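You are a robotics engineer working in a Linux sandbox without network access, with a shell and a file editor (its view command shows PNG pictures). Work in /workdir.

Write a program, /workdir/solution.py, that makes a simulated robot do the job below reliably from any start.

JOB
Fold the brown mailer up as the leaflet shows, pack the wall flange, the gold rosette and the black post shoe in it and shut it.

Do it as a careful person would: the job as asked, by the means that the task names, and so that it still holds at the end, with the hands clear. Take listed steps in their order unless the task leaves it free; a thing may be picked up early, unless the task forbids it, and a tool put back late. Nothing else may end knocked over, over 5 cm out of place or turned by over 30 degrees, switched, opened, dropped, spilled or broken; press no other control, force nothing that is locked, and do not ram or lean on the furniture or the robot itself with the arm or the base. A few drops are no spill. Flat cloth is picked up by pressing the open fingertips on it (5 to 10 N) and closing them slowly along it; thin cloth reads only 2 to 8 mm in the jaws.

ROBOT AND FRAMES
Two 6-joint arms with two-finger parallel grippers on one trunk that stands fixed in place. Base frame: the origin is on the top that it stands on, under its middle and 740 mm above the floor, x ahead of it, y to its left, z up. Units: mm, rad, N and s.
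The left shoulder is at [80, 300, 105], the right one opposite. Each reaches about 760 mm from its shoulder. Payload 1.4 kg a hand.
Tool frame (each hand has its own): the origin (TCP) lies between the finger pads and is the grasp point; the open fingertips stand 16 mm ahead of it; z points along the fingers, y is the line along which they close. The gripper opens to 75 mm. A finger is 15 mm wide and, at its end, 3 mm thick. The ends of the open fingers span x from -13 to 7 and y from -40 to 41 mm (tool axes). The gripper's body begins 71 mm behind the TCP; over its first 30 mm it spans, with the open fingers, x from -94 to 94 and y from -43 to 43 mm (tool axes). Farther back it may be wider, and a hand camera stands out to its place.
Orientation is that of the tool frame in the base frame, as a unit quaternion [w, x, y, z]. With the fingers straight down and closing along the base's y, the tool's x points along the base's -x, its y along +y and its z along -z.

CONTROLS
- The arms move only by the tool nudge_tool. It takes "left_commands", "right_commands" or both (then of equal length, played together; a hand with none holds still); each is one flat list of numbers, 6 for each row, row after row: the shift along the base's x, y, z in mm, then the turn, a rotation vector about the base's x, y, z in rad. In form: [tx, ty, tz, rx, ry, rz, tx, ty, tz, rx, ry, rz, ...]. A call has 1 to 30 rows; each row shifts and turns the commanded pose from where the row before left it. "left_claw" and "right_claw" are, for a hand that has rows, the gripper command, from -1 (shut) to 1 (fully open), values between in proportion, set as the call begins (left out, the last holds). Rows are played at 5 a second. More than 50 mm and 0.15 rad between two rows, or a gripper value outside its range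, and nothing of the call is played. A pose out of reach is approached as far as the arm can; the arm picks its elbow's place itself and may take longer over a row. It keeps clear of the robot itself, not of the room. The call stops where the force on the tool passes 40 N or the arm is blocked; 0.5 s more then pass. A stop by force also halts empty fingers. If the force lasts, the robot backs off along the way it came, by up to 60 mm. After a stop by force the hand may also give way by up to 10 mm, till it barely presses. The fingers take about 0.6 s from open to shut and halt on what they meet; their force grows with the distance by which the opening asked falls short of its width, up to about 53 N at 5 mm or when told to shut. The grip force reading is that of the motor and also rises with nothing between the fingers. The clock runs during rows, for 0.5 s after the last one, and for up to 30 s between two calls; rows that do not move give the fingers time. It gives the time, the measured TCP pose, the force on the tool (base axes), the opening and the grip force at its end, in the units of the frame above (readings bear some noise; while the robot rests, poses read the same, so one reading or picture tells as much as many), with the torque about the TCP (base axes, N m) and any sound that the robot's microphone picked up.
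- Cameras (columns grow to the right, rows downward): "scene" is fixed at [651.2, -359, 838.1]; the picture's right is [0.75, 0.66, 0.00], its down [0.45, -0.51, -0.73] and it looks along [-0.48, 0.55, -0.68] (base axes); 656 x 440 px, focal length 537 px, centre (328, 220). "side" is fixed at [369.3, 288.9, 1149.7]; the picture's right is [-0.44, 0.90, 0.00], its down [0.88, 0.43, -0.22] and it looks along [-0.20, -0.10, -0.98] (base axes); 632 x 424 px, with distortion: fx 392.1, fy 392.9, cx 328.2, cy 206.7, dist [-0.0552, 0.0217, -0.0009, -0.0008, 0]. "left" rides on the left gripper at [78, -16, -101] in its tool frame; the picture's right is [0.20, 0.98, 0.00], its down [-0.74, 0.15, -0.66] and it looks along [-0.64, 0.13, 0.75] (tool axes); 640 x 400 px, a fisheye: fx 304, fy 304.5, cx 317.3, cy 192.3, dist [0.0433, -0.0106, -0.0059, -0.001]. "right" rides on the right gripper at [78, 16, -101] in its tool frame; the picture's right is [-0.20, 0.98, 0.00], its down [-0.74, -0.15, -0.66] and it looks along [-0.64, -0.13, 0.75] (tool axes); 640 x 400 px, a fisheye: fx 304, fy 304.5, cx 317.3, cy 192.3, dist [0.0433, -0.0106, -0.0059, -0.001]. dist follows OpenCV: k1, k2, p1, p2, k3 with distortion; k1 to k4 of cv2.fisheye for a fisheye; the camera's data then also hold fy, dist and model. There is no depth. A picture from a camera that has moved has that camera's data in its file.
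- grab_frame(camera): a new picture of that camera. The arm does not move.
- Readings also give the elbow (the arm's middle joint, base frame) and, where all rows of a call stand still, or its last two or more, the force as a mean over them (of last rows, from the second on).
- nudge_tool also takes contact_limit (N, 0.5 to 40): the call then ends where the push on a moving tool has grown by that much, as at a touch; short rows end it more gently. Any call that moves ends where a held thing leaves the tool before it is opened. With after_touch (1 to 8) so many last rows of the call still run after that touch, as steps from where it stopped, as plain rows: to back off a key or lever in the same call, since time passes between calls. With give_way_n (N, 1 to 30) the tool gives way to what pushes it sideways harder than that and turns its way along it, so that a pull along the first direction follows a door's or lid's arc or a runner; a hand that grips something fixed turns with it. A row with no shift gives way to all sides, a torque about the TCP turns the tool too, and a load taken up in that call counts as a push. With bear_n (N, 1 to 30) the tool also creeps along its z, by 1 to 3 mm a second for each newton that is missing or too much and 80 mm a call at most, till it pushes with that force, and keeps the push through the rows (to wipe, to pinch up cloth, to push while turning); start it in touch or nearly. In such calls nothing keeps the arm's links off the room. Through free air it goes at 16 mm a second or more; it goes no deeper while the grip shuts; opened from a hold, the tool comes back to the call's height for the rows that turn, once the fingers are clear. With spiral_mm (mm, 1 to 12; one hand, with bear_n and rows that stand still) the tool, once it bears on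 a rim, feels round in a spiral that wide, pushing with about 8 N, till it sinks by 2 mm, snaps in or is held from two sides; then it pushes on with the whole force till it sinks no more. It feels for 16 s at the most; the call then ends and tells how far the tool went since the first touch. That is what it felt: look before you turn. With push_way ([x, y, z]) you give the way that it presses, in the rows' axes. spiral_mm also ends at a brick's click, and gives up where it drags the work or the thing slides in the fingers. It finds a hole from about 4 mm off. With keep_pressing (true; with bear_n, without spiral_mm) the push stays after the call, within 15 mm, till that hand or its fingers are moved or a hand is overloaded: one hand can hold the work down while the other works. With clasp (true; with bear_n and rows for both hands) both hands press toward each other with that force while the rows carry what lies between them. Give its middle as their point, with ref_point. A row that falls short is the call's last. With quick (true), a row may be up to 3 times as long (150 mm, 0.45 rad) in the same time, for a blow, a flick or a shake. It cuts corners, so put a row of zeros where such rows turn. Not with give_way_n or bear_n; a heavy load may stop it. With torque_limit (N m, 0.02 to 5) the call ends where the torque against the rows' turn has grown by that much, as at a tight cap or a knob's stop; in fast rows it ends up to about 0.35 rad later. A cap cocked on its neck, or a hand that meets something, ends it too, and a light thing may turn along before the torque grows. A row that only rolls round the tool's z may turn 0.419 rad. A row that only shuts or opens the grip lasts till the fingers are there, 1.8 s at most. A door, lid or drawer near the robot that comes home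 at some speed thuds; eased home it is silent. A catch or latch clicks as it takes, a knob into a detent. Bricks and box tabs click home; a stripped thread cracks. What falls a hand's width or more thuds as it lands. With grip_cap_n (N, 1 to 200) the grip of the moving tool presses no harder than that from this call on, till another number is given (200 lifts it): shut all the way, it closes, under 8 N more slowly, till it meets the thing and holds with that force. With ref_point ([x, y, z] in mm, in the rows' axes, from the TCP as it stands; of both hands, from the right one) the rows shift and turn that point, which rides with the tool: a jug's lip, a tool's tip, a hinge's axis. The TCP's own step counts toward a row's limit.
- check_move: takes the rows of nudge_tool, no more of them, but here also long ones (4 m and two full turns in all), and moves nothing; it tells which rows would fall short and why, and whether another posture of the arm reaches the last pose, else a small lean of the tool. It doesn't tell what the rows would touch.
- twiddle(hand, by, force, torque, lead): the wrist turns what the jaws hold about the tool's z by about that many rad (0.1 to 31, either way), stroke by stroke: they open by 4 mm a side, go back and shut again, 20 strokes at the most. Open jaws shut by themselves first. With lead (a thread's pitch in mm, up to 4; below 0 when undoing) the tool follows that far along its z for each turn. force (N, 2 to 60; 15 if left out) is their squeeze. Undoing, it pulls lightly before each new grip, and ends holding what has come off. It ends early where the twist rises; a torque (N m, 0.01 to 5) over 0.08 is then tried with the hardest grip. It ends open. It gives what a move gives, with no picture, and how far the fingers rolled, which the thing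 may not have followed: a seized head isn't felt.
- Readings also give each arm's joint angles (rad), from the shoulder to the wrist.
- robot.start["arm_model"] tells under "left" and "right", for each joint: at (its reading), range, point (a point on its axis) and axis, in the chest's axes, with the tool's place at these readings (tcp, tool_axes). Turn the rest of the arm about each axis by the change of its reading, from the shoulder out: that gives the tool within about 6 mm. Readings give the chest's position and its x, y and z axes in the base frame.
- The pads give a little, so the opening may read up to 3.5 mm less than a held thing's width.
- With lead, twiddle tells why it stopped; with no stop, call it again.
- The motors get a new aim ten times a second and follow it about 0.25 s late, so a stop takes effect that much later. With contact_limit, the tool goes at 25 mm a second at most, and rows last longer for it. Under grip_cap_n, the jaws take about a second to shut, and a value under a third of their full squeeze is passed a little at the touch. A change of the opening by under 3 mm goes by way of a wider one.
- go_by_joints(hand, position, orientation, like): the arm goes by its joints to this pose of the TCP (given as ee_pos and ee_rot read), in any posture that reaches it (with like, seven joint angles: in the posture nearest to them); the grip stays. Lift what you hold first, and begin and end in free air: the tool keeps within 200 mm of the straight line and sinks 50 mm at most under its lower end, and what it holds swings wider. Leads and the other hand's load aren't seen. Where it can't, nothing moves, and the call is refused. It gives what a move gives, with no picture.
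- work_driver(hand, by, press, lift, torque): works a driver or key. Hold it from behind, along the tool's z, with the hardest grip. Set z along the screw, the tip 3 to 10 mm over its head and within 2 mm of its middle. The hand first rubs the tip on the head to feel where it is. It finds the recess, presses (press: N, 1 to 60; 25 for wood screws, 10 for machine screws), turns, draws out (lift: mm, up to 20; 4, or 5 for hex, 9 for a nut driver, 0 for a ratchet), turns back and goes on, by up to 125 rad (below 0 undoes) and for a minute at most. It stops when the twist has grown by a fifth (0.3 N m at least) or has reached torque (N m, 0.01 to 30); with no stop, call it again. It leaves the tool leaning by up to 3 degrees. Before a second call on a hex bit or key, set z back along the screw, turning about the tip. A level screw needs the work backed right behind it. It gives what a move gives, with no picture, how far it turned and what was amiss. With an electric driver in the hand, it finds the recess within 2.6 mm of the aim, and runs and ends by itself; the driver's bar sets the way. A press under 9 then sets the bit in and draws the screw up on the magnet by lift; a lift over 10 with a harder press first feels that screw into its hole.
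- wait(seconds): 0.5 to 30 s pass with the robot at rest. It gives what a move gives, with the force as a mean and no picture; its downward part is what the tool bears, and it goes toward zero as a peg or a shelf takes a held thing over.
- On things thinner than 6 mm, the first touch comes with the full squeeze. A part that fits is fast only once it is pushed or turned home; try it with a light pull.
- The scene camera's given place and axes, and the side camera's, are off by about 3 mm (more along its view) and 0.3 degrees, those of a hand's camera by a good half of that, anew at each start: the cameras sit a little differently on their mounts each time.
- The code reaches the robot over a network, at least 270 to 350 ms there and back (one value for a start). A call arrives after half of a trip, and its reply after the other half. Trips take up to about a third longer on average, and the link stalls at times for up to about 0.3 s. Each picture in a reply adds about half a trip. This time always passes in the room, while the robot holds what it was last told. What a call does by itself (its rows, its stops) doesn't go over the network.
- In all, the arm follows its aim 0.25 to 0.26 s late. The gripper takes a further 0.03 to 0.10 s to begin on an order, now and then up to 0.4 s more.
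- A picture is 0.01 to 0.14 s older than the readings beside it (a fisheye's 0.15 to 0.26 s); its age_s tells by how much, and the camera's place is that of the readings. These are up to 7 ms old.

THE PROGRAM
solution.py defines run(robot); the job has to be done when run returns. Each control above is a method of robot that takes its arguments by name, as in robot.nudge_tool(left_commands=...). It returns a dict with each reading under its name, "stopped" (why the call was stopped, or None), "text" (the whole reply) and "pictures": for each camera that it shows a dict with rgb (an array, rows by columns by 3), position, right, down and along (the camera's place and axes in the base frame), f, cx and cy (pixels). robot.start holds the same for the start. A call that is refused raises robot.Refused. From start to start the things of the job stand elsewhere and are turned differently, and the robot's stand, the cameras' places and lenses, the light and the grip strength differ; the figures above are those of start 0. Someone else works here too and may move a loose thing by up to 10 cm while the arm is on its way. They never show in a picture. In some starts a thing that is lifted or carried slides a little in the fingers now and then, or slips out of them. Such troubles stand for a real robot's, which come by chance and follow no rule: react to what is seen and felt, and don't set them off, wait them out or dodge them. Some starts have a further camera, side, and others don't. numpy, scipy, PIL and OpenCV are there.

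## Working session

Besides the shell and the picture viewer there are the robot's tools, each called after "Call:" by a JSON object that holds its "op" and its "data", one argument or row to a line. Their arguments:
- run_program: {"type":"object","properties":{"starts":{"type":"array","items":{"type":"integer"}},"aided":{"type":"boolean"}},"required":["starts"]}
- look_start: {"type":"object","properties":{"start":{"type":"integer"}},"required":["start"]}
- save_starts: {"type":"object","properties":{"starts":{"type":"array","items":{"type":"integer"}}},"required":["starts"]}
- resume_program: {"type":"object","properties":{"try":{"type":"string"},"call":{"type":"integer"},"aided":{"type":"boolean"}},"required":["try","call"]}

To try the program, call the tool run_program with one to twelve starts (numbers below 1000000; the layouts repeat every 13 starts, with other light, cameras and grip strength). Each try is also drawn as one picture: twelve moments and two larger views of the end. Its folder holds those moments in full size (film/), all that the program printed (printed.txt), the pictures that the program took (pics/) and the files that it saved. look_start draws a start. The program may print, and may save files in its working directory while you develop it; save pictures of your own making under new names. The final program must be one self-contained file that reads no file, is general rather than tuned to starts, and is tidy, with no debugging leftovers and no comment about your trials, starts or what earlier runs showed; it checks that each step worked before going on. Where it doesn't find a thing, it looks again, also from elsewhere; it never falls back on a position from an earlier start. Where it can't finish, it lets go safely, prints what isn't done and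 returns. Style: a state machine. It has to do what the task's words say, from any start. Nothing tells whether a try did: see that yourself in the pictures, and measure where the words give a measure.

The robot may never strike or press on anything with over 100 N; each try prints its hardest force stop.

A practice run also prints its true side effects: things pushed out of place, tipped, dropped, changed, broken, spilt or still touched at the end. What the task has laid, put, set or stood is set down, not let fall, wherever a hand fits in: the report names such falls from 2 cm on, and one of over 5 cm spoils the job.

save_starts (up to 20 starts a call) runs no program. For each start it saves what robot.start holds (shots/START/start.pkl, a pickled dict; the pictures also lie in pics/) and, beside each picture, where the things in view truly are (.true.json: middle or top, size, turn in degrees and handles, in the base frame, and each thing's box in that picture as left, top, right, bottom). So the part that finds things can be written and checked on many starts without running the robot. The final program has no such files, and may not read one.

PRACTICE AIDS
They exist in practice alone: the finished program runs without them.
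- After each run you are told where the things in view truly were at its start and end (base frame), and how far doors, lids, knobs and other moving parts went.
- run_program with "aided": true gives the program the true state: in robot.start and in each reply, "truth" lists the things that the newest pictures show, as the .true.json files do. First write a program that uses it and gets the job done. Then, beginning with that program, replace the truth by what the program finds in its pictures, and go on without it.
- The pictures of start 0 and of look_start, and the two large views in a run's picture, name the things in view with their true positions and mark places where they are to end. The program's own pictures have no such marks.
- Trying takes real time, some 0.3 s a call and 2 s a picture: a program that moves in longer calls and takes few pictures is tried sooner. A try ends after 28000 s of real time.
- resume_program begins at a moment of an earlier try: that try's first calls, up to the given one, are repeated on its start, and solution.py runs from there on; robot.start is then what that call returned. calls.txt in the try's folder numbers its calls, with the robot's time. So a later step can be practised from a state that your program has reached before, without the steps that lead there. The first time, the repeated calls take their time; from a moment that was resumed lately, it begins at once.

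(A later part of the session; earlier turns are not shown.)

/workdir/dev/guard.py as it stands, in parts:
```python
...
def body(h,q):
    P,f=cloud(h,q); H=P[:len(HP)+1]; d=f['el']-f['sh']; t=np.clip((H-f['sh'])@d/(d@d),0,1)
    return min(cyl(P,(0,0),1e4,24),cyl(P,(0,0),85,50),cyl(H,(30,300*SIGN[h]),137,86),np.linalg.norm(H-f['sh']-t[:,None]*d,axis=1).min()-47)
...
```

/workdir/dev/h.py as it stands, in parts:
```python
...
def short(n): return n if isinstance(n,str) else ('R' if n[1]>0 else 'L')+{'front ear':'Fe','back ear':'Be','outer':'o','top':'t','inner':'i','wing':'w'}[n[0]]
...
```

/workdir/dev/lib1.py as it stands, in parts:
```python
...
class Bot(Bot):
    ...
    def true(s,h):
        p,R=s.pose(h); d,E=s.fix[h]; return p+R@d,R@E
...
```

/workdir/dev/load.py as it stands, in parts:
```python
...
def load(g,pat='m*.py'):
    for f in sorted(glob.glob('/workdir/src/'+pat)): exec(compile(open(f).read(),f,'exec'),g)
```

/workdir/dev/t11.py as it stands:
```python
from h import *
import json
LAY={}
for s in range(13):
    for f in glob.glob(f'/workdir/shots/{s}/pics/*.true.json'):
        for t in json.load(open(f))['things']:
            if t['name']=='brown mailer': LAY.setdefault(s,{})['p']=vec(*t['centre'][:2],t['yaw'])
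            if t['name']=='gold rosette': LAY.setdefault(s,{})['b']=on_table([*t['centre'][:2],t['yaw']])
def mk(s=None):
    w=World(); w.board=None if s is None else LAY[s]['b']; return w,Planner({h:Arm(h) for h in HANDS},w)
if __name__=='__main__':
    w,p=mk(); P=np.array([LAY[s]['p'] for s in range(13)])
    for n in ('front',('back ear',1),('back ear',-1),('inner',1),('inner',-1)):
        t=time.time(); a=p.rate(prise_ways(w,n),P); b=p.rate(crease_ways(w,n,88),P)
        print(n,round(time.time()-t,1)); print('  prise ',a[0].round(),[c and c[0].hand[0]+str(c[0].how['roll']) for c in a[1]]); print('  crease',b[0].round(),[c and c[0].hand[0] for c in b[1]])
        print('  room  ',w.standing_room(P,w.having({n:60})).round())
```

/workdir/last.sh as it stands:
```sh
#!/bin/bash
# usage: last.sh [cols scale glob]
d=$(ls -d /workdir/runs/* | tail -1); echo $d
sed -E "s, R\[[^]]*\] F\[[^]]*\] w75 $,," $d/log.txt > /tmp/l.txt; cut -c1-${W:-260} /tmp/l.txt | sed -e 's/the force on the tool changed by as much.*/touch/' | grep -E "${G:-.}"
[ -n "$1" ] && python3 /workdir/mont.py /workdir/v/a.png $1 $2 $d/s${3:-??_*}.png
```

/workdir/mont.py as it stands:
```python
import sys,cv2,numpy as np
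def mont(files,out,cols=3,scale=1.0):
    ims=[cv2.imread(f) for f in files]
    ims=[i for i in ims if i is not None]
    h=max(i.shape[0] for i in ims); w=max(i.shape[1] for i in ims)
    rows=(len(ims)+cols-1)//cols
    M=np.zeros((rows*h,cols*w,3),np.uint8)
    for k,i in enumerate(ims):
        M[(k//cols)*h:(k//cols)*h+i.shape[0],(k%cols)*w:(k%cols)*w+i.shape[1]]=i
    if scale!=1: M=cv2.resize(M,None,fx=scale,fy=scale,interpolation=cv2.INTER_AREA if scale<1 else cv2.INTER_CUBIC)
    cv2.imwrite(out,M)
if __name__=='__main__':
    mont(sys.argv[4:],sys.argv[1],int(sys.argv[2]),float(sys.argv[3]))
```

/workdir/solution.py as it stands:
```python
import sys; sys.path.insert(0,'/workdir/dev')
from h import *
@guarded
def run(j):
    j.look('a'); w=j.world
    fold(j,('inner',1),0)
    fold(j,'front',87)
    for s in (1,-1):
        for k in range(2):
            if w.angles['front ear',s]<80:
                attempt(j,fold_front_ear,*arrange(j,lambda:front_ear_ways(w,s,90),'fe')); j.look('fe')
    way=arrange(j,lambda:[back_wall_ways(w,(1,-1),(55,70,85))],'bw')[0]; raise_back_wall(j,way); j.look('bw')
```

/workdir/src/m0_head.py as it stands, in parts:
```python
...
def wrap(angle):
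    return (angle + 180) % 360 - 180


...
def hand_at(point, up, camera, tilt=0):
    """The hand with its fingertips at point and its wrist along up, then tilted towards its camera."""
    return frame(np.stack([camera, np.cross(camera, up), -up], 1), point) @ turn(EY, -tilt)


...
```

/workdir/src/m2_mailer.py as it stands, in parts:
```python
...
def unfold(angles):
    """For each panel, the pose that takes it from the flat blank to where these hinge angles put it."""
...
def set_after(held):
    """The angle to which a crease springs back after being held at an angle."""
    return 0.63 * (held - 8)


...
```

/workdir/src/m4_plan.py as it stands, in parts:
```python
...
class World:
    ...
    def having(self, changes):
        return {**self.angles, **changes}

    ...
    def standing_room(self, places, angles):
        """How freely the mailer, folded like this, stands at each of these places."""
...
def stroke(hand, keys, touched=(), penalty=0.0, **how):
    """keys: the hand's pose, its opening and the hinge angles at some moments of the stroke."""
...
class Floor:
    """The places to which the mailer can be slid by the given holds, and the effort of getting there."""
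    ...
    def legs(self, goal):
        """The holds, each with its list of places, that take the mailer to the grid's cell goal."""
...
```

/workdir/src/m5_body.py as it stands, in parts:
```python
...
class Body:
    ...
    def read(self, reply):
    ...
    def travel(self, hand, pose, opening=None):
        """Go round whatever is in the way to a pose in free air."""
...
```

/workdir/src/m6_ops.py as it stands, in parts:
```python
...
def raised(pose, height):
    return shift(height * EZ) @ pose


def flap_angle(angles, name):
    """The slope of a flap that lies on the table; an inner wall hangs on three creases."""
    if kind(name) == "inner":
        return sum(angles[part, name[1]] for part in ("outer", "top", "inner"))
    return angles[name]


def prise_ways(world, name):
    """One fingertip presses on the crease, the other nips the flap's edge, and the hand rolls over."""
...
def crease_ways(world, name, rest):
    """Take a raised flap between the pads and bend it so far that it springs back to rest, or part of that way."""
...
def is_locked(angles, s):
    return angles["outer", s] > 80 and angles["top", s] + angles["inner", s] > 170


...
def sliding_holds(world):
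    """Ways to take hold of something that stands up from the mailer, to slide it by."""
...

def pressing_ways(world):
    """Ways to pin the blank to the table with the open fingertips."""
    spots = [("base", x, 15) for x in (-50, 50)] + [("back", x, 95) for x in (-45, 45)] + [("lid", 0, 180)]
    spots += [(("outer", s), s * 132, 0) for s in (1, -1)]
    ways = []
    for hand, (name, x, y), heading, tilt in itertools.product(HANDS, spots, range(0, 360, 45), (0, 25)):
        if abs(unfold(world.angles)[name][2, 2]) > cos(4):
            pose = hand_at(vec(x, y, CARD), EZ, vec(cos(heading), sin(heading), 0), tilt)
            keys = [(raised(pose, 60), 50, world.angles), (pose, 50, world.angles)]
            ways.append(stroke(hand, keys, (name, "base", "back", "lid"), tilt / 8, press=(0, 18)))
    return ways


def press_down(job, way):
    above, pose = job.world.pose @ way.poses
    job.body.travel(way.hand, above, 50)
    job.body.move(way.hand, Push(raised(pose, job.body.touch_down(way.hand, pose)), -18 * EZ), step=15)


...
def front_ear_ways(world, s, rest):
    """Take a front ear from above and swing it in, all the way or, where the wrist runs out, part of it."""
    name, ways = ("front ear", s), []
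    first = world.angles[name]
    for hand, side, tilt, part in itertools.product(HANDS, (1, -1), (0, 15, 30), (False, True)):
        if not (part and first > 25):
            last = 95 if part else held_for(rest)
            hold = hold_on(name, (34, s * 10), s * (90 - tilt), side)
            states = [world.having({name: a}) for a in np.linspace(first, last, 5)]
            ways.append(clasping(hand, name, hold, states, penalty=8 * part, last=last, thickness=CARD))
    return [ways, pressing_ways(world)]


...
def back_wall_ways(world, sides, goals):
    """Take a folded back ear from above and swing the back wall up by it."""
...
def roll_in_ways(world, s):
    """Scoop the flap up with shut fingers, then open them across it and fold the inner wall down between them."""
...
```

View /workdir/start0/pics/000_scene.png

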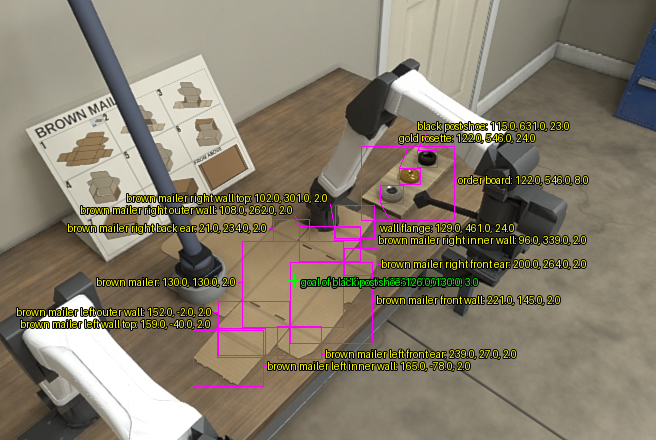

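```bash
cd /workdir; G='STATE|WAY|MOVE|leg|SETBACK|STOP|SOUND' ./last.sh; tail -32 runs/035_start12/log.txt | cut -c1-220; ls runs/035_start12 | head -60; tail -3 runs/035_start12/calls.txt; ls -la --time-style=full-iso runs/035_start12 | head -20
```

```text
/workdir/runs/035_start12
   STATE 2 a [154. 184. -48.] tilt 0  RBe=88 LBe=87 Li=19
   WAY Ri [18.1] [('left', 15.9, {'opening': 75.0, 'span': 69.0, 'roll': 50.0}, array([212.5,   0. ,   3. ]))] 0.1s
   SETBACK a move was stopped
   STATE 13 f [151. 188. -48.] tilt 0  RBe=87 Rt=-2 Ri=17 LBe=87 Li=19?
   WAY front [24.7] [('left', 21.9, {'opening': 75.0, 'span': 70.5, 'roll': 50.0}, array([ 78., -93.,   3.]))] 0.4s
   STATE 25 f [151. 189. -48.] tilt 0  front=25 RBe=87 Rt=-1 Ri=17 LBe=87 Li=19?
   WAY front [16.3] [('left', 14.2, {'opening': 73.7, 'span': 63.7, 'roll': 50.0}, array([ 45. , -88.3,   3. ]))] 0.8s
   STATE 36 f [139. 196. -34.] tilt 0  front=68 RBe=87 Ri=18 LFe=-1 LBe=104 Li=19?
   MOVE front here [1.9] to [193.  64. -22.] 25.5 5s
   leg right front 5 [139. 196. -34.] [193.  64. -22.]
   STATE 47 moved [195.  65. -22.] tilt 0  front=68? RBe=87 Rw=1 Ri=18? LFe=-1? LBe=88 Li=19?
   WAY front [27.8] [('left', 25.0, {'opening': 31.7, 'first': 94.0, 'last': 146.1}, array([-45. , -77.9,  40.5]))] 0.1s
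   STATE 58 f [194.  67. -21.] tilt 0  front=83 RBe=87 Rw=1? Ri=18? LBe=88 Li=19
   WAY fe [20.7] [('right', 17.0, {'opening': 24.0, 'approach': 45.0, 'last': 95.0, 'thickness': 3.0}, array([129. , -61.8,  40.6])), ('left', 21.9, {}, array([-132.,    0.,    3.]))] 0.5s
   STATE 73 fe [194.  67. -21.] tilt 0  front=83 RFe=54 RBe=87 Rw=1? Ri=18 LBe=88 Li=19
   WAY fe [12.5] [('right', 10.0, {'opening': 24.0, 'approach': 45.0, 'last': 150.9, 'thickness': 3.0}, array([115. , -33.9,  44. ])), ('left', 21.9, {}, array([-132.,    0.,    3.]))] 0.5s
   STATE 88 fe [194.  67. -21.] tilt 0  front=83 RFe=88 RBe=87 Rw=1? Ri=18 LBe=88 Li=19
   MOVE fe here [0.] to [194. 100.  -9.] 6.6 2s
   leg left front 2 [194.  67. -21.] [194. 100.  -9.]
   STATE 99 moved [194.  95.  -9.] tilt 0  front=83? RFe=88? RBe=87 Ri=18? LBe=88 Li=19?
   WAY fe [3.3] [('right', 10.0, {'opening': 24.0, 'approach': 45.0, 'last': 150.9, 'thickness': 3.0}, array([-129. ,  -61.6,   40.7])), ('left', 25.0, {}, array([  0., 180.,   3.]))] 0.6s
   SETBACK the arm was stopped on its way
   STATE 109 fe [193.  94.  -9.] tilt 0  front=83 RFe=88? RBe=87 Ri=18? LBe=88 Li=19?
   MOVE fe here [1.8] to [193.  94.  -9.] 1.8 2s
   WAY fe [1.8] [('right', 10.0, {'opening': 24.0, 'approach': 45.0, 'last': 150.9, 'thickness': 3.0}, array([-129. ,  -61.7,   40.7])), ('left', 25.0, {}, array([  0., 180.,   3.]))] 0.3s
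   SETBACK the arm was stopped on its way
   STATE 119 fe [194.  95.  -9.] tilt 0  front=83 RFe=88? RBe=87 Ri=18? LBe=88 Li=19?
   WAY bw [20.1] [('left', 17.5, {'opening': 24.0, 'approach': 45.0, 'last': 55.0, 'lean': 20.0}, array([95. , 98.1, 33.4]))] 0.1s
   STATE 132 bw [206.  77.  -9.] tilt 3  front=83 back=16 RFe=88 RBe=88 Ri=21 LBe=88 Li=19?
102 L (18,193,0.5)(-17,158,0.5) up(-0.01,0.00,1.00) F(2,1,19) w49.7 
103 R (-104,-78,87.8)(-102,-54,90.9) up(-0.00,-0.13,0.99) F(1,-0,-0) w24.1 {'right hand out of reach, approached as far as the arm can': "row 25 (row 25: the arm would meet the robot's body; short by 24.0 mm and 0.105 ra
   SETBACK the arm was stopped on its way
104 L (23,198,0.9)(-19,157,0.5) up(-0.01,0.00,1.00) F(1,1,19) w59.4 
105 L (17,195,27.3)(-25,153,28.8) up(0.02,0.01,1.00) F(-0,0,-1) w59.3 
106 R (-105,-83,87.4)(-101,-49,91.6) up(-0.00,-0.13,0.99) F(1,-1,-1) w33.8 
107 R (-103,-88,129.0)(-100,-55,133.0) up(-0.00,-0.12,0.99) F(0,0,-1) w33.8 
   STATE 109 fe [193.  94.  -9.] tilt 0  front=83 RFe=88? RBe=87 Ri=18? LBe=88 Li=19?
   MOVE fe here [1.8] to [193.  94.  -9.] 1.8 2s
   WAY fe [1.8] [('right', 10.0, {'opening': 24.0, 'approach': 45.0, 'last': 150.9, 'thickness': 3.0}, array([-129. ,  -61.7,   40.7])), ('left', 25.0, {}, array([  0., 180.,   3.]))] 0.3s
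110 L (19,194,62.7)(-17,158,62.6) up(-0.00,-0.00,1.00) F(-1,-0,-1) w50.6 
111 L (18,194,1.5)(-18,159,1.3) up(-0.00,0.00,1.00) F(1,-1,8) w50.6 
112 L (17,193,0.3)(-18,158,0.6) up(-0.00,0.01,1.00) F(-0,-1,19) w50.6 
113 R (-103,-79,110.1)(-101,-56,113.1) up(-0.00,-0.13,0.99) F(-0,1,0) w24.0 {'right hand out of reach, approached as far as the arm can': "row 1 (row 1: the arm would meet the robot's body; short by 21.0 mm and 0.0 rad)"
   SETBACK the arm was stopped on its way
114 L (19,195,0.4)(-23,153,1.2) up(0.00,0.02,1.00) F(-1,-3,18) w60.3 
115 L (18,198,26.8)(-24,155,28.6) up(0.03,0.01,1.00) F(-1,-1,-1) w60.2 
116 R (-103,-84,109.3)(-100,-51,113.5) up(-0.00,-0.13,0.99) F(-1,-0,-1) w34.0 
117 R (-105,-86,153.5)(-102,-53,158.1) up(-0.00,-0.13,0.99) F(1,-0,-1) w34.0 
   STATE 119 fe [194.  95.  -9.] tilt 0  front=83 RFe=88? RBe=87 Ri=18? LBe=88 Li=19?
   WAY bw [20.1] [('left', 17.5, {'opening': 24.0, 'approach': 45.0, 'last': 55.0, 'lean': 20.0}, array([95. , 98.1, 33.4]))] 0.1s
120 R (246,-496,175.3)(231,-527,174.2) up(-0.39,0.15,0.91) F(3,1,3) w34.0 
121 R (220,-491,150.4)(208,-524,150.3) up(-0.40,0.14,0.91) F(2,-1,2) w34.0 
122 L (107,123,69.2)(83,123,69.0) up(-0.01,0.57,0.82) F(-2,-0,-1) w24.2 
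123 L (107,98,35.3)(83,98,35.1) up(-0.01,0.57,0.82) F(1,1,1) w24.2 
124 L (96,98,33.8)(93,98,33.8) up(-0.01,0.57,0.82) F(-0,1,1) w2.6 
125 L (96,98,33.8)(94,98,33.8) up(-0.01,0.57,0.82) F(-0,1,1) w1.9 
126 L (97,46,55.8)(94,46,55.8) up(-0.01,-0.30,0.95) F(-1,1,6) w2.2 
128 L (109,71,48.2)(107,71,48.1) up(-0.04,0.10,0.99) F(4,-1,1) w2.2 
129 L (111,75,46.0)(85,76,45.5) up(-0.02,0.09,1.00) F(-0,-0,0) w26.0 
130 L (110,79,88.1)(84,79,87.6) up(-0.02,0.08,1.00) F(0,0,-2) w26.0 
   STATE 132 bw [206.  77.  -9.] tilt 3  front=83 back=16 RFe=88 RBe=88 Ri=21 LBe=88 Li=19?
calls.txt
film
film.png
log.txt
p001.pkl
p002.pkl
p012.pkl
p013.pkl
p024.pkl
p025.pkl
p035.pkl
p036.pkl
p046.pkl
p047.pkl
p057.pkl
p058.pkl
p072.pkl
p073.pkl
p087.pkl
p088.pkl
p098.pkl
p099.pkl
p108.pkl
p109.pkl
p118.pkl
p119.pkl
p131.pkl
p132.pkl
pics
printed.txt
s001_side_a.png
s002_scene_a.png
s012_left_f.png
s013_side_f.png
s024_left_f.png
s025_side_f.png
s035_left_f.png
s036_side_f.png
s046_side_moved.png
s047_scene_moved.png
s057_left_f.png
s058_side_f.png
s072_side_fe.png
s073_scene_fe.png
s087_side_fe.png
s088_scene_fe.png
s098_side_moved.png
s099_scene_moved.png
s108_side_fe.png
s109_scene_fe.png
s118_side_fe.png
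s119_scene_fe.png
s131_side_bw.png
s132_scene_bw.png
solution.py
216 515.2 s nudge_tool
217 515.6 s grab_frame
218 516.2 s grab_frame
total 30352
drwxr-xr-x  4 agent agent    4096 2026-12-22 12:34:15.065457117 +0000 .
drwxr-xr-x 37 agent agent    4096 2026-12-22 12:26:24.185478264 +0000 ..
-rw-r--r--  1 agent agent    4790 1970-01-01 00:00:00.000000000 +0000 calls.txt
drwxr-xr-x  2 agent agent    4096 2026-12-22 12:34:15.057457117 +0000 film
-rw-r--r--  1 agent agent 1561178 1970-01-01 00:00:00.000000000 +0000 film.png
-rw-r--r--  1 agent agent   10346 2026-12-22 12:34:00.817457757 +0000 log.txt
-rw-r--r--  1 agent agent  810094 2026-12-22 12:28:49.685701591 +0000 p001.pkl
-rw-r--r--  1 agent agent  872000 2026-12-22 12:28:50.211371503 +0000 p002.pkl
-rw-r--r--  1 agent agent  772493 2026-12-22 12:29:12.361376238 +0000 p012.pkl
-rw-r--r--  1 agent agent  808404 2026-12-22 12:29:13.090563655 +0000 p013.pkl
-rw-r--r--  1 agent agent  772505 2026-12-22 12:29:36.945342508 +0000 p024.pkl
-rw-r--r--  1 agent agent  808416 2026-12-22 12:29:37.657631055 +0000 p025.pkl
-rw-r--r--  1 agent agent  772505 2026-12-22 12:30:07.888592985 +0000 p035.pkl
-rw-r--r--  1 agent agent  808416 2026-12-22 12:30:08.738918776 +0000 p036.pkl
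-rw-r--r--  1 agent agent  808383 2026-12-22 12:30:49.196599371 +0000 p046.pkl
-rw-r--r--  1 agent agent  870292 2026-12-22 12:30:49.875822850 +0000 p047.pkl
-rw-r--r--  1 agent agent  772503 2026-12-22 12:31:16.139028004 +0000 p057.pkl
-rw-r--r--  1 agent agent  808414 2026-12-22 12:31:16.950680711 +0000 p058.pkl
-rw-r--r--  1 agent agent  808515 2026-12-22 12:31:51.785463551 +0000 p072.pkl
```

View /workdir/runs/035_start12/s132_scene_bw.png

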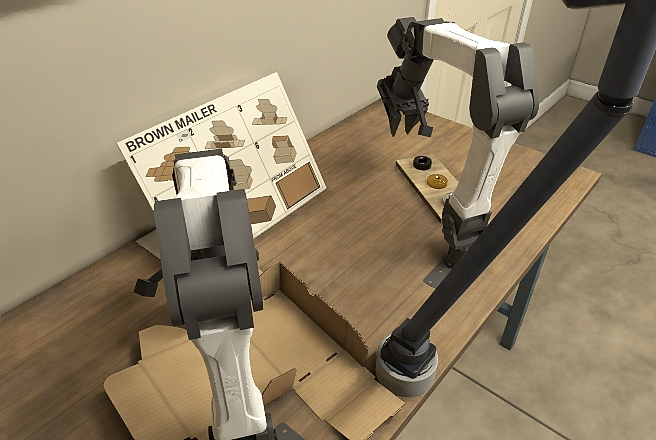

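```bash
cd /workdir; ls runs; ls v | head -40; cat dev/t12.py; python3 - <<'E'
import json,glob
for f in sorted(glob.glob('shots/12/pics/*scene*.true.json')):
    for t in json.load(open(f))['things']: print(t)
E
```

```text
002_start11
003_start12
004_start12
005_start12
006_start12
007_start12
008_start12
009_start12
010_start12
011_start12
012_start12
013_start12
014_start12
015_start12
016_start1
016_start12
017_start1
018_start1
019_start1
020_start1
021_start1
022_start1
023_start12
024_start12
025_start12
026_start12
027_start12
028_start12
029_start12
030_start12
031_start12
032_start12
033_start12
034_start12
035_start12
a.png
b.png
c.png
from t11 import *
w,p=mk(12); w.place=vec(134,-86,-96); w.angles['front']=87; w.angles['back']=40
for s in (1,-1): w.angles['front ear',s]=90; w.angles['back ear',s]=90; w.angles['inner',s]=w.angles['top',s]=10
t=time.time(); H=sliding_holds(w); F=Floor(p,H); print(len(H),time.time()-t,(F.effort<1e5).sum(),F.effort.size)
P=F.grid[F.effort<1e5]; P[:,2]=wrap(P[:,2])
def show(roles,n=6):
    t=time.time(); sc,ch=p.rate(roles,P); print([round(max(x.merit for x in r)) for r in roles],round(time.time()-t,1),(sc>15).sum(),(sc>5).sum())
    for i in np.argsort(-sc)[:n]:
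        if ch[i]: print('  ',P[i],sc[i].round(1),[(x.hand,round(x.merit),{k:v for k,v in x.how.items() if np.isscalar(v)}) for x in ch[i]])
if __name__=='__main__':
    r=roll_in_ways(w,1); print([(x.how['high'],x.how['tilt'],round(x.merit)) for x in r[0][:27]])
    show(r); show(r[:1]); show(r[1:],3)
    w.angles.update({'back':90,('outer',-1):90,('top',-1):90,('inner',-1):90}); show(roll_in_ways(w,1))
{'name': 'brown mailer', 'centre': [132.0, -75.0, 2.0], 'size': [196.0, 113.0, 3.0], 'yaw': -97.0, 'tilt': 0, 'foot_top_z': [0.0, 3.0], 'box': [311, 268, 426, 354]}
{'name': 'wall flange', 'centre': [171.0, -455.0, 24.0], 'size': [54.0, 54.0, 17.0], 'yaw': -122.0, 'tilt': 0, 'foot_top_z': [15.0, 32.0], 'box': [442, 192, 457, 209]}
{'name': 'brown mailer inside', 'top': [136.0, -76.0, 3.0], 'size': [152.0, 86.0], 'yaw': -97.0}
{'name': 'gold rosette', 'centre': [243.0, -500.0, 24.0], 'size': [50.0, 50.0, 17.0], 'yaw': -122.0, 'tilt': 0, 'foot_top_z': [15.0, 32.0], 'box': [427, 174, 448, 189]}
{'name': 'black post shoe', 'centre': [315.0, -545.0, 23.0], 'size': [48.0, 48.0, 16.0], 'yaw': -122.0, 'tilt': 0, 'foot_top_z': [15.0, 31.0], 'box': [413, 156, 432, 171]}
{'name': 'order board', 'centre': [243.0, -500.0, 8.0], 'size': [110.0, 260.0, 15.0], 'yaw': -122.0, 'tilt': 0, 'foot_top_z': [0.0, 15.0], 'box': [395, 154, 461, 223]}
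{'name': 'brown mailer left lid wing', 'centre': [326.0, 16.0, 2.0], 'handles': [[340.0, 42.0, 2.0]], 'moves': 'turns', 'axis': [0.99, -0.12, 0.0], 'pivot': [322.0, -10.0, 2.0], 'now': 0.0, 'shut_open': [90.0, 0.0], 'box': [241, 267, 290, 299]}
{'name': 'brown mailer left inner wall', 'centre': [157.0, 134.0, 2.0], 'handles': [[160.0, 161.0, 2.0]], 'moves': 'turns', 'axis': [0.99, -0.12, 0.0], 'pivot': [153.0, 99.0, 2.0], 'now': 0.0, 'shut_open': [90.0, 0.0], 'box': [249, 341, 320, 403]}
{'name': 'brown mailer left back ear', 'centre': [236.0, 33.0, 2.0], 'handles': [[235.0, 53.0, 2.0]], 'moves': 'turns', 'axis': [0.99, -0.12, 0.0], 'pivot': [236.0, 8.0, 2.0], 'now': 0.0, 'shut_open': [90.0, 0.0], 'box': [273, 296, 311, 330]}
{'name': 'brown mailer left wall top', 'centre': [152.0, 96.0, 2.0], 'moves': 'turns', 'axis': [0.99, -0.12, 0.0], 'pivot': [152.0, 93.0, 2.0], 'now': 0.0, 'shut_open': [90.0, 0.0], 'box': [280, 339, 323, 379]}
{'name': 'brown mailer left outer wall', 'centre': [148.0, 58.0, 2.0], 'moves': 'turns', 'axis': [0.99, -0.12, 0.0], 'pivot': [144.0, 22.0, 2.0], 'now': -0.0, 'shut_open': [90.0, 0.0], 'box': [281, 317, 354, 379]}
{'name': 'brown mailer right inner wall', 'centre': [108.0, -285.0, 2.0], 'handles': [[105.0, -312.0, 2.0]], 'moves': 'turns', 'axis': [-0.99, 0.12, 0.0], 'pivot': [112.0, -250.0, 2.0], 'now': 0.0, 'shut_open': [90.0, 0.0], 'box': [408, 237, 452, 276]}
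{'name': 'brown mailer right wall top', 'centre': [112.0, -247.0, 2.0], 'moves': 'turns', 'axis': [-0.99, 0.12, 0.0], 'pivot': [113.0, -244.0, 2.0], 'now': 0.0, 'shut_open': [90.0, 0.0], 'box': [406, 251, 446, 277]}
{'name': 'brown mailer lid', 'centre': [314.0, -97.0, 2.0], 'moves': 'turns', 'axis': [-0.12, -0.99, 0.0], 'pivot': [259.0, -90.0, 2.0], 'now': -0.0, 'shut_open': [90.0, 0.0], 'box': [257, 229, 354, 294]}
{'name': 'brown mailer tuck flap', 'centre': [400.0, -107.0, 2.0], 'handles': [[424.0, -109.0, 2.0]], 'moves': 'turns', 'axis': [-0.12, -0.99, 0.0], 'pivot': [368.0, -103.0, 2.0], 'now': -0.0, 'shut_open': [90.0, 0.0], 'box': [245, 219, 318, 264]}
{'name': 'leaflet', 'centre': [540.0, -106.0, 133.0], 'size': [420.0, 193.0, 265.0], 'yaw': -89.0, 'tilt': 0, 'foot_top_z': [0.0, 265.0], 'box': [116, 72, 326, 282]}
```

```bash
cd /workdir; grep -E 'STATE|MOVE' runs/033_start12/log.txt | cut -c1-150; cat runs/033_start12/solution.py; head -3 runs/033_start12/calls.txt; wc -l runs/033_start12/calls.txt
python3 - <<'E'
import re
s=open('/workdir/src/m6_ops.py').read()
old=s[s.index('def pressing_ways(world):'):s.index('def press_down(job, way):')]
new='''def pressing_ways(world, states):
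    """Ways to pin the blank to the table with the open fingertips while it goes through these hinge angles."""
    spots = [("base", x, y) for x in (-50, 50) for y in (-15, 20)] + [("back", x, 95) for x in (-45, 45)]
    spots += [("lid", 0, 180)] + [(("outer", s), s * 135, 0) for s in (1, -1)]
    ways = []
    for hand, (name, x, y), heading, tilt in itertools.product(HANDS, spots, range(0, 360, 45), (0, 25)):
        if all(unfold(angles)[name][2, 2] > cos(4) for angles in states):
            pose = hand_at(vec(x, y, CARD), EZ, vec(cos(heading), sin(heading), 0), tilt)
            keys = [(raised(pose, 60), 50, world.angles)] + [(pose, 50, angles) for angles in states]
            ways.append(stroke(hand, keys, (name, "base"), tilt / 8, press=[0] + [18] * len(states)))
    return ways


'''
s=s.replace(old,new).replace('above, pose = job.world.pose @ way.poses\n    job.body.travel(way.hand, above, 50)','above, pose = job.world.pose @ way.poses[:2]\n    job.body.travel(way.hand, above, 50)')
s=s.replace('return [ways, pressing_ways(world)]','return [ways, pressing_ways(world, [world.having({name: a}) for a in (first, 90)])]')
open('/workdir/src/m6_ops.py','w').write(s)
E
cat > dev/seq.py <<'E'
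from t11 import *
class Step:
    def __init__(s,name,roles,sweep,apply): s.name,s.roles,s.sweep,s.apply=name,roles,sweep,apply
def flapstep(w,n,rest):
    r=prise_ways(w,n)[0] if flap_angle(w.angles,n)<42 else []
    if rest and w.angles[n]>14:
        for x in r: x.merit=min(x.merit,12+x.merit/10)
        r=r+crease_ways(w,n,rest)[0]
    def ap(way):
        w.angles[n]=set_after(w.angles[n]+way.how['roll']) if 'roll' in way.how else set_after(way.how['last'])
    return Step(short(n),[r],[w.having({n:max(w.angles[n],a)}) for a in (25,55)],ap)
def steps(w):
    a=w.angles; out=[]
    if a['front']<80: out.append(flapstep(w,'front',87))
    for s in (1,-1):
        if a['back ear',s]<80: out.append(flapstep(w,('back ear',s),90))
        if a['front']>=80 and a['front ear',s]<80:
            def ap(way,h,s=s): a['front ear',s]=set_after(way.how['last'])
            out.append(Step(short(('front ear',s)),front_ear_ways(w,s,90),[w.having({('front ear',s):45})],ap))
    if out: return out
    if a['back']<35:
        def ap(way,h): a['back']=set_after(way.how['last'])
        st=[w.having({'back':x}) for x in (8,30,75)]
        return [Step('back',[back_wall_ways(w,(1,-1),(75,85)),pressing_ways(w,st[1:])],st,ap)]
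    for s in (1,-1):
        if flap_angle(a,('inner',s))<14: out.append(flapstep(w,('inner',s),0))
    if out: return out
    for s in (1,-1):
        if not is_locked(a,s):
            def ap(way,h,s=s): a.update({'back':90,('outer',s):90,('top',s):90,('inner',s):90})
            out.append(Step('roll%d'%s,roll_in_ways(w,s),[w.having({'back':90,('outer',s):x}) for x in (15,45)],ap))
    return out
def rate(p,st,P):
    room=np.min([p.world.standing_room(P,a) for a in st.sweep],0); sc=np.zeros(len(P)); ch=[None]*len(P); ok=np.flatnonzero(room>3)
    if len(ok):
        s,c=p.rate(st.roles,P[ok]); sc[ok]=np.minimum(s,room[ok]+10)
        for i,x in zip(ok,c): ch[i]=x
    return sc,ch
def sim(lay,dp=(0,0,0),stop=None):
    w,p=mk(lay); w.place=LAY[lay]['p']+dp; out=[]
    for k in range(30):
        S=steps(w)
        if not S or S[0].name==stop: break
        R=[rate(p,st,w.place[None]) for st in S]; i=int(np.argmax([r[0][0] for r in R])); sc,ch=R[i][0][0],R[i][1][0]
        if sc<12 and sliding_holds(w):
            F=Floor(p,sliding_holds(w)); cells=np.argwhere((F.effort<1e5)&(F.room>5)); P=F.grid[tuple(cells.T)]; E=F.effort[tuple(cells.T)]
            R=[rate(p,st,P) for st in S]; V=np.array([np.where(r[0]>0,np.minimum(r[0],22)-.08*E,-99) for r in R])
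            i,c=np.unravel_index(V.argmax(),V.shape); sc,ch=R[i][0][c],R[i][1][c]
            out.append(f'-{len(F.legs(tuple(cells[c])))}>({P[c][0]:.0f},{P[c][1]:.0f},{wrap(P[c][2]):.0f})'); w.place=P[c].copy()
        if ch is None or sc<=0: out.append('STUCK '+S[i].name); break
        out.append(f"{S[i].name}:{ch[0].hand[0]}{sc:.0f}"); S[i].apply(*ch)
    return out,w,p
if __name__=='__main__':
    for lay in map(int,sys.argv[1:]):
        t=time.time(); o=sim(lay)[0]; print(lay,LAY[lay]['p'],' '.join(o),f'{time.time()-t:.0f}s',flush=True)
E
cd /tmp && (timeout 550 python3 /workdir/dev/seq.py 12 0 8 > s1.txt 2>&1 & timeout 550 python3 /workdir/dev/seq.py 7 2 9 > s2.txt 2>&1; wait; cat s1.txt s2.txt)
```

```text
   STATE 2 a [133. -84. -97.] tilt 0  LBe=88 Li=20
   STATE 14 prised [134. -84. -97.] tilt 0  RBe=15 LBe=88 Li=20?
   MOVE crease here [0.] to [116. 147. 251.] 22.5 1s
   STATE 25 moved [ 118.  141. -108.] tilt 0  RBe=15? LBe=87 Li=20
   STATE 37 creased [ 120.  148. -108.] tilt 0  RBe=88 LBe=87 Li=20?
   MOVE prise here [3.] to [156. 181. -48.] 18.2 1s
   STATE 47 moved [154. 184. -48.] tilt 0  RBe=88 LBe=87 Li=19
   STATE 55 prised [155. 183. -48.] tilt 0  RBe=88 Ri=1 LBe=87 Li=19?
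   STATE 63 prised [159. 177. -48.] tilt 0  RBe=87 LBe=87? Li=19?
   STATE 71 prised [155. 183. -48.] tilt 0  RBe=87 Ri=1 LBe=87 Li=19?
   STATE 79 prised [154. 185. -49.] tilt 0  RBe=87 LBe=87 Li=19?
   STATE 91 prised [155. 185. -49.] tilt 0  front=20 RBe=87 LBe=87 Li=19?
   MOVE crease here [3.] to [155. 185. -49.] 3.0 0s
   STATE 97 stop [175. 217. -43.] tilt 0  front=22 RBe=87 LBe=87 Li=19?
import sys; sys.path.insert(0,'/workdir/dev')
from h import *
@guarded
def run(j):
    j.look('a'); w=j.world
    def fold(n,rest):
        for k in range(3):
            if flap_angle(w.angles,n)>12: break
            way=arrange(j,lambda:prise_ways(w,n),'prise')[0]
            try: prise(j,way)
            except Setback as e: log('   SETBACK',e)
            j.look('prised',(way.hand,'side'))
        if rest: way=arrange(j,lambda:crease_ways(w,n,rest),'crease')[0]; crease(j,n,way); j.look('creased',(way.hand,'side'))
    fold(('back ear',1),90)
    fold(('inner',1),0)
    fold('front',87)
    for s in (1,-1):
        for k in range(2):
            if w.angles['front ear',s]<80:
                fold_front_ear(j,*arrange(j,lambda:front_ear_ways(w,s,90),'fe')); j.look('fe')
    way=arrange(j,lambda:[back_wall_ways(w,(1,-1),(55,70,85))],'bw')[0]; raise_back_wall(j,way); j.look('bw')
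1 0.2 s grab_frame
2 0.8 s grab_frame
3 7.0 s nudge_tool
136 runs/033_start12/calls.txt
12 [132. -75. -97.] RBe:r14 RBe:r14 RBe:r14 RBe:l14 LBe:r14 LBe:l14 LBe:r14 -1>(150,-108,-133) front:r25 front:r16 front:r17 front:r13 LFe:l20 LFe:l12 -1>(150,24,-49) RFe:r20 RFe:r14 -1>(186,-75,-25) back:l13 Ri:r12 -1>(222,-141,-85) Li:r18 -1>(186,-42,-49) roll1:r7 -1>(240,57,-97) roll-1:l8 56s
0 [130. 130.  99.] front:l25 front:l18 -1>(166,130,99) front:l28 LFe:l13 -1>(166,97,111) LBe:l24 LBe:l16 LBe:l16 -1>(184,-2,147) LBe:r23 -1>(202,-68,87) RBe:r24 RFe:l17 RBe:l17 -1>(220,-35,99) RBe:r23 -1>(184,64,39) RFe:l20 -1>(184,130,159) LFe:r20 -1>(184,64,-153) back:r13 Li:l13 -1>(238,196,-93) Ri:l18 -1>(184,-35,-45) roll1:r7 -1>(238,31,-93) roll-1:l7 134s
8 [ 136.  109. -100.] STUCK front 1s
7 [ 115. -113.  -91.] LBe:r25 RBe:r23 LBe:r17 LBe:r19 RBe:r16 RBe:r16 RBe:r17 -1>(115,-14,-91) RBe:l23 -1>(151,118,-43) front:l25 front:l16 front:l17 front:l14 RFe:r20 RFe:r12 -1>(151,-47,-139) LFe:l20 LFe:l12 -1>(151,-14,-127) back:r14 Li:l18 -1>(205,-14,-67) Ri:r18 -1>(205,19,-55) roll1:r7 -1>(241,19,-91) roll-1:l8 64s
2 [150. 129.  65.] front:r21 front:r20 front:r20 -1>(204,96,101) LBe:l24 LFe:r20 LBe:r17 -1>(240,30,89) LBe:l23 RBe:l19 RFe:l18 RBe:l15 RBe:l17 RBe:r19 -1>(186,63,41) RFe:l20 -1>(186,-69,137) LFe:r20 -1>(168,63,-151) back:r13 Li:l17 -1>(222,195,-91) Ri:l18 -1>(186,-36,-43) roll1:r7 -1>(240,30,-91) roll-1:l8 111s
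9 [184. 225.  94.] front:l22 front:r16 front:r21 -1>(238,159,94) LBe:l22 LFe:r20 RFe:l19 LBe:l16 LBe:l16 LBe:l17 -1>(238,93,94) RBe:l23 RBe:l16 RBe:l16 RBe:l17 RBe:r19 -1>(238,27,94) LBe:l23 -1>(184,-72,142) LFe:r20 -1>(184,60,34) RFe:l20 -1>(184,-72,-26) back:l13 Ri:r13 -1>(220,-171,-86) Li:r18 -1>(202,-39,-50) roll1:r7 -1>(238,60,-98) roll-1:l8 140s
```

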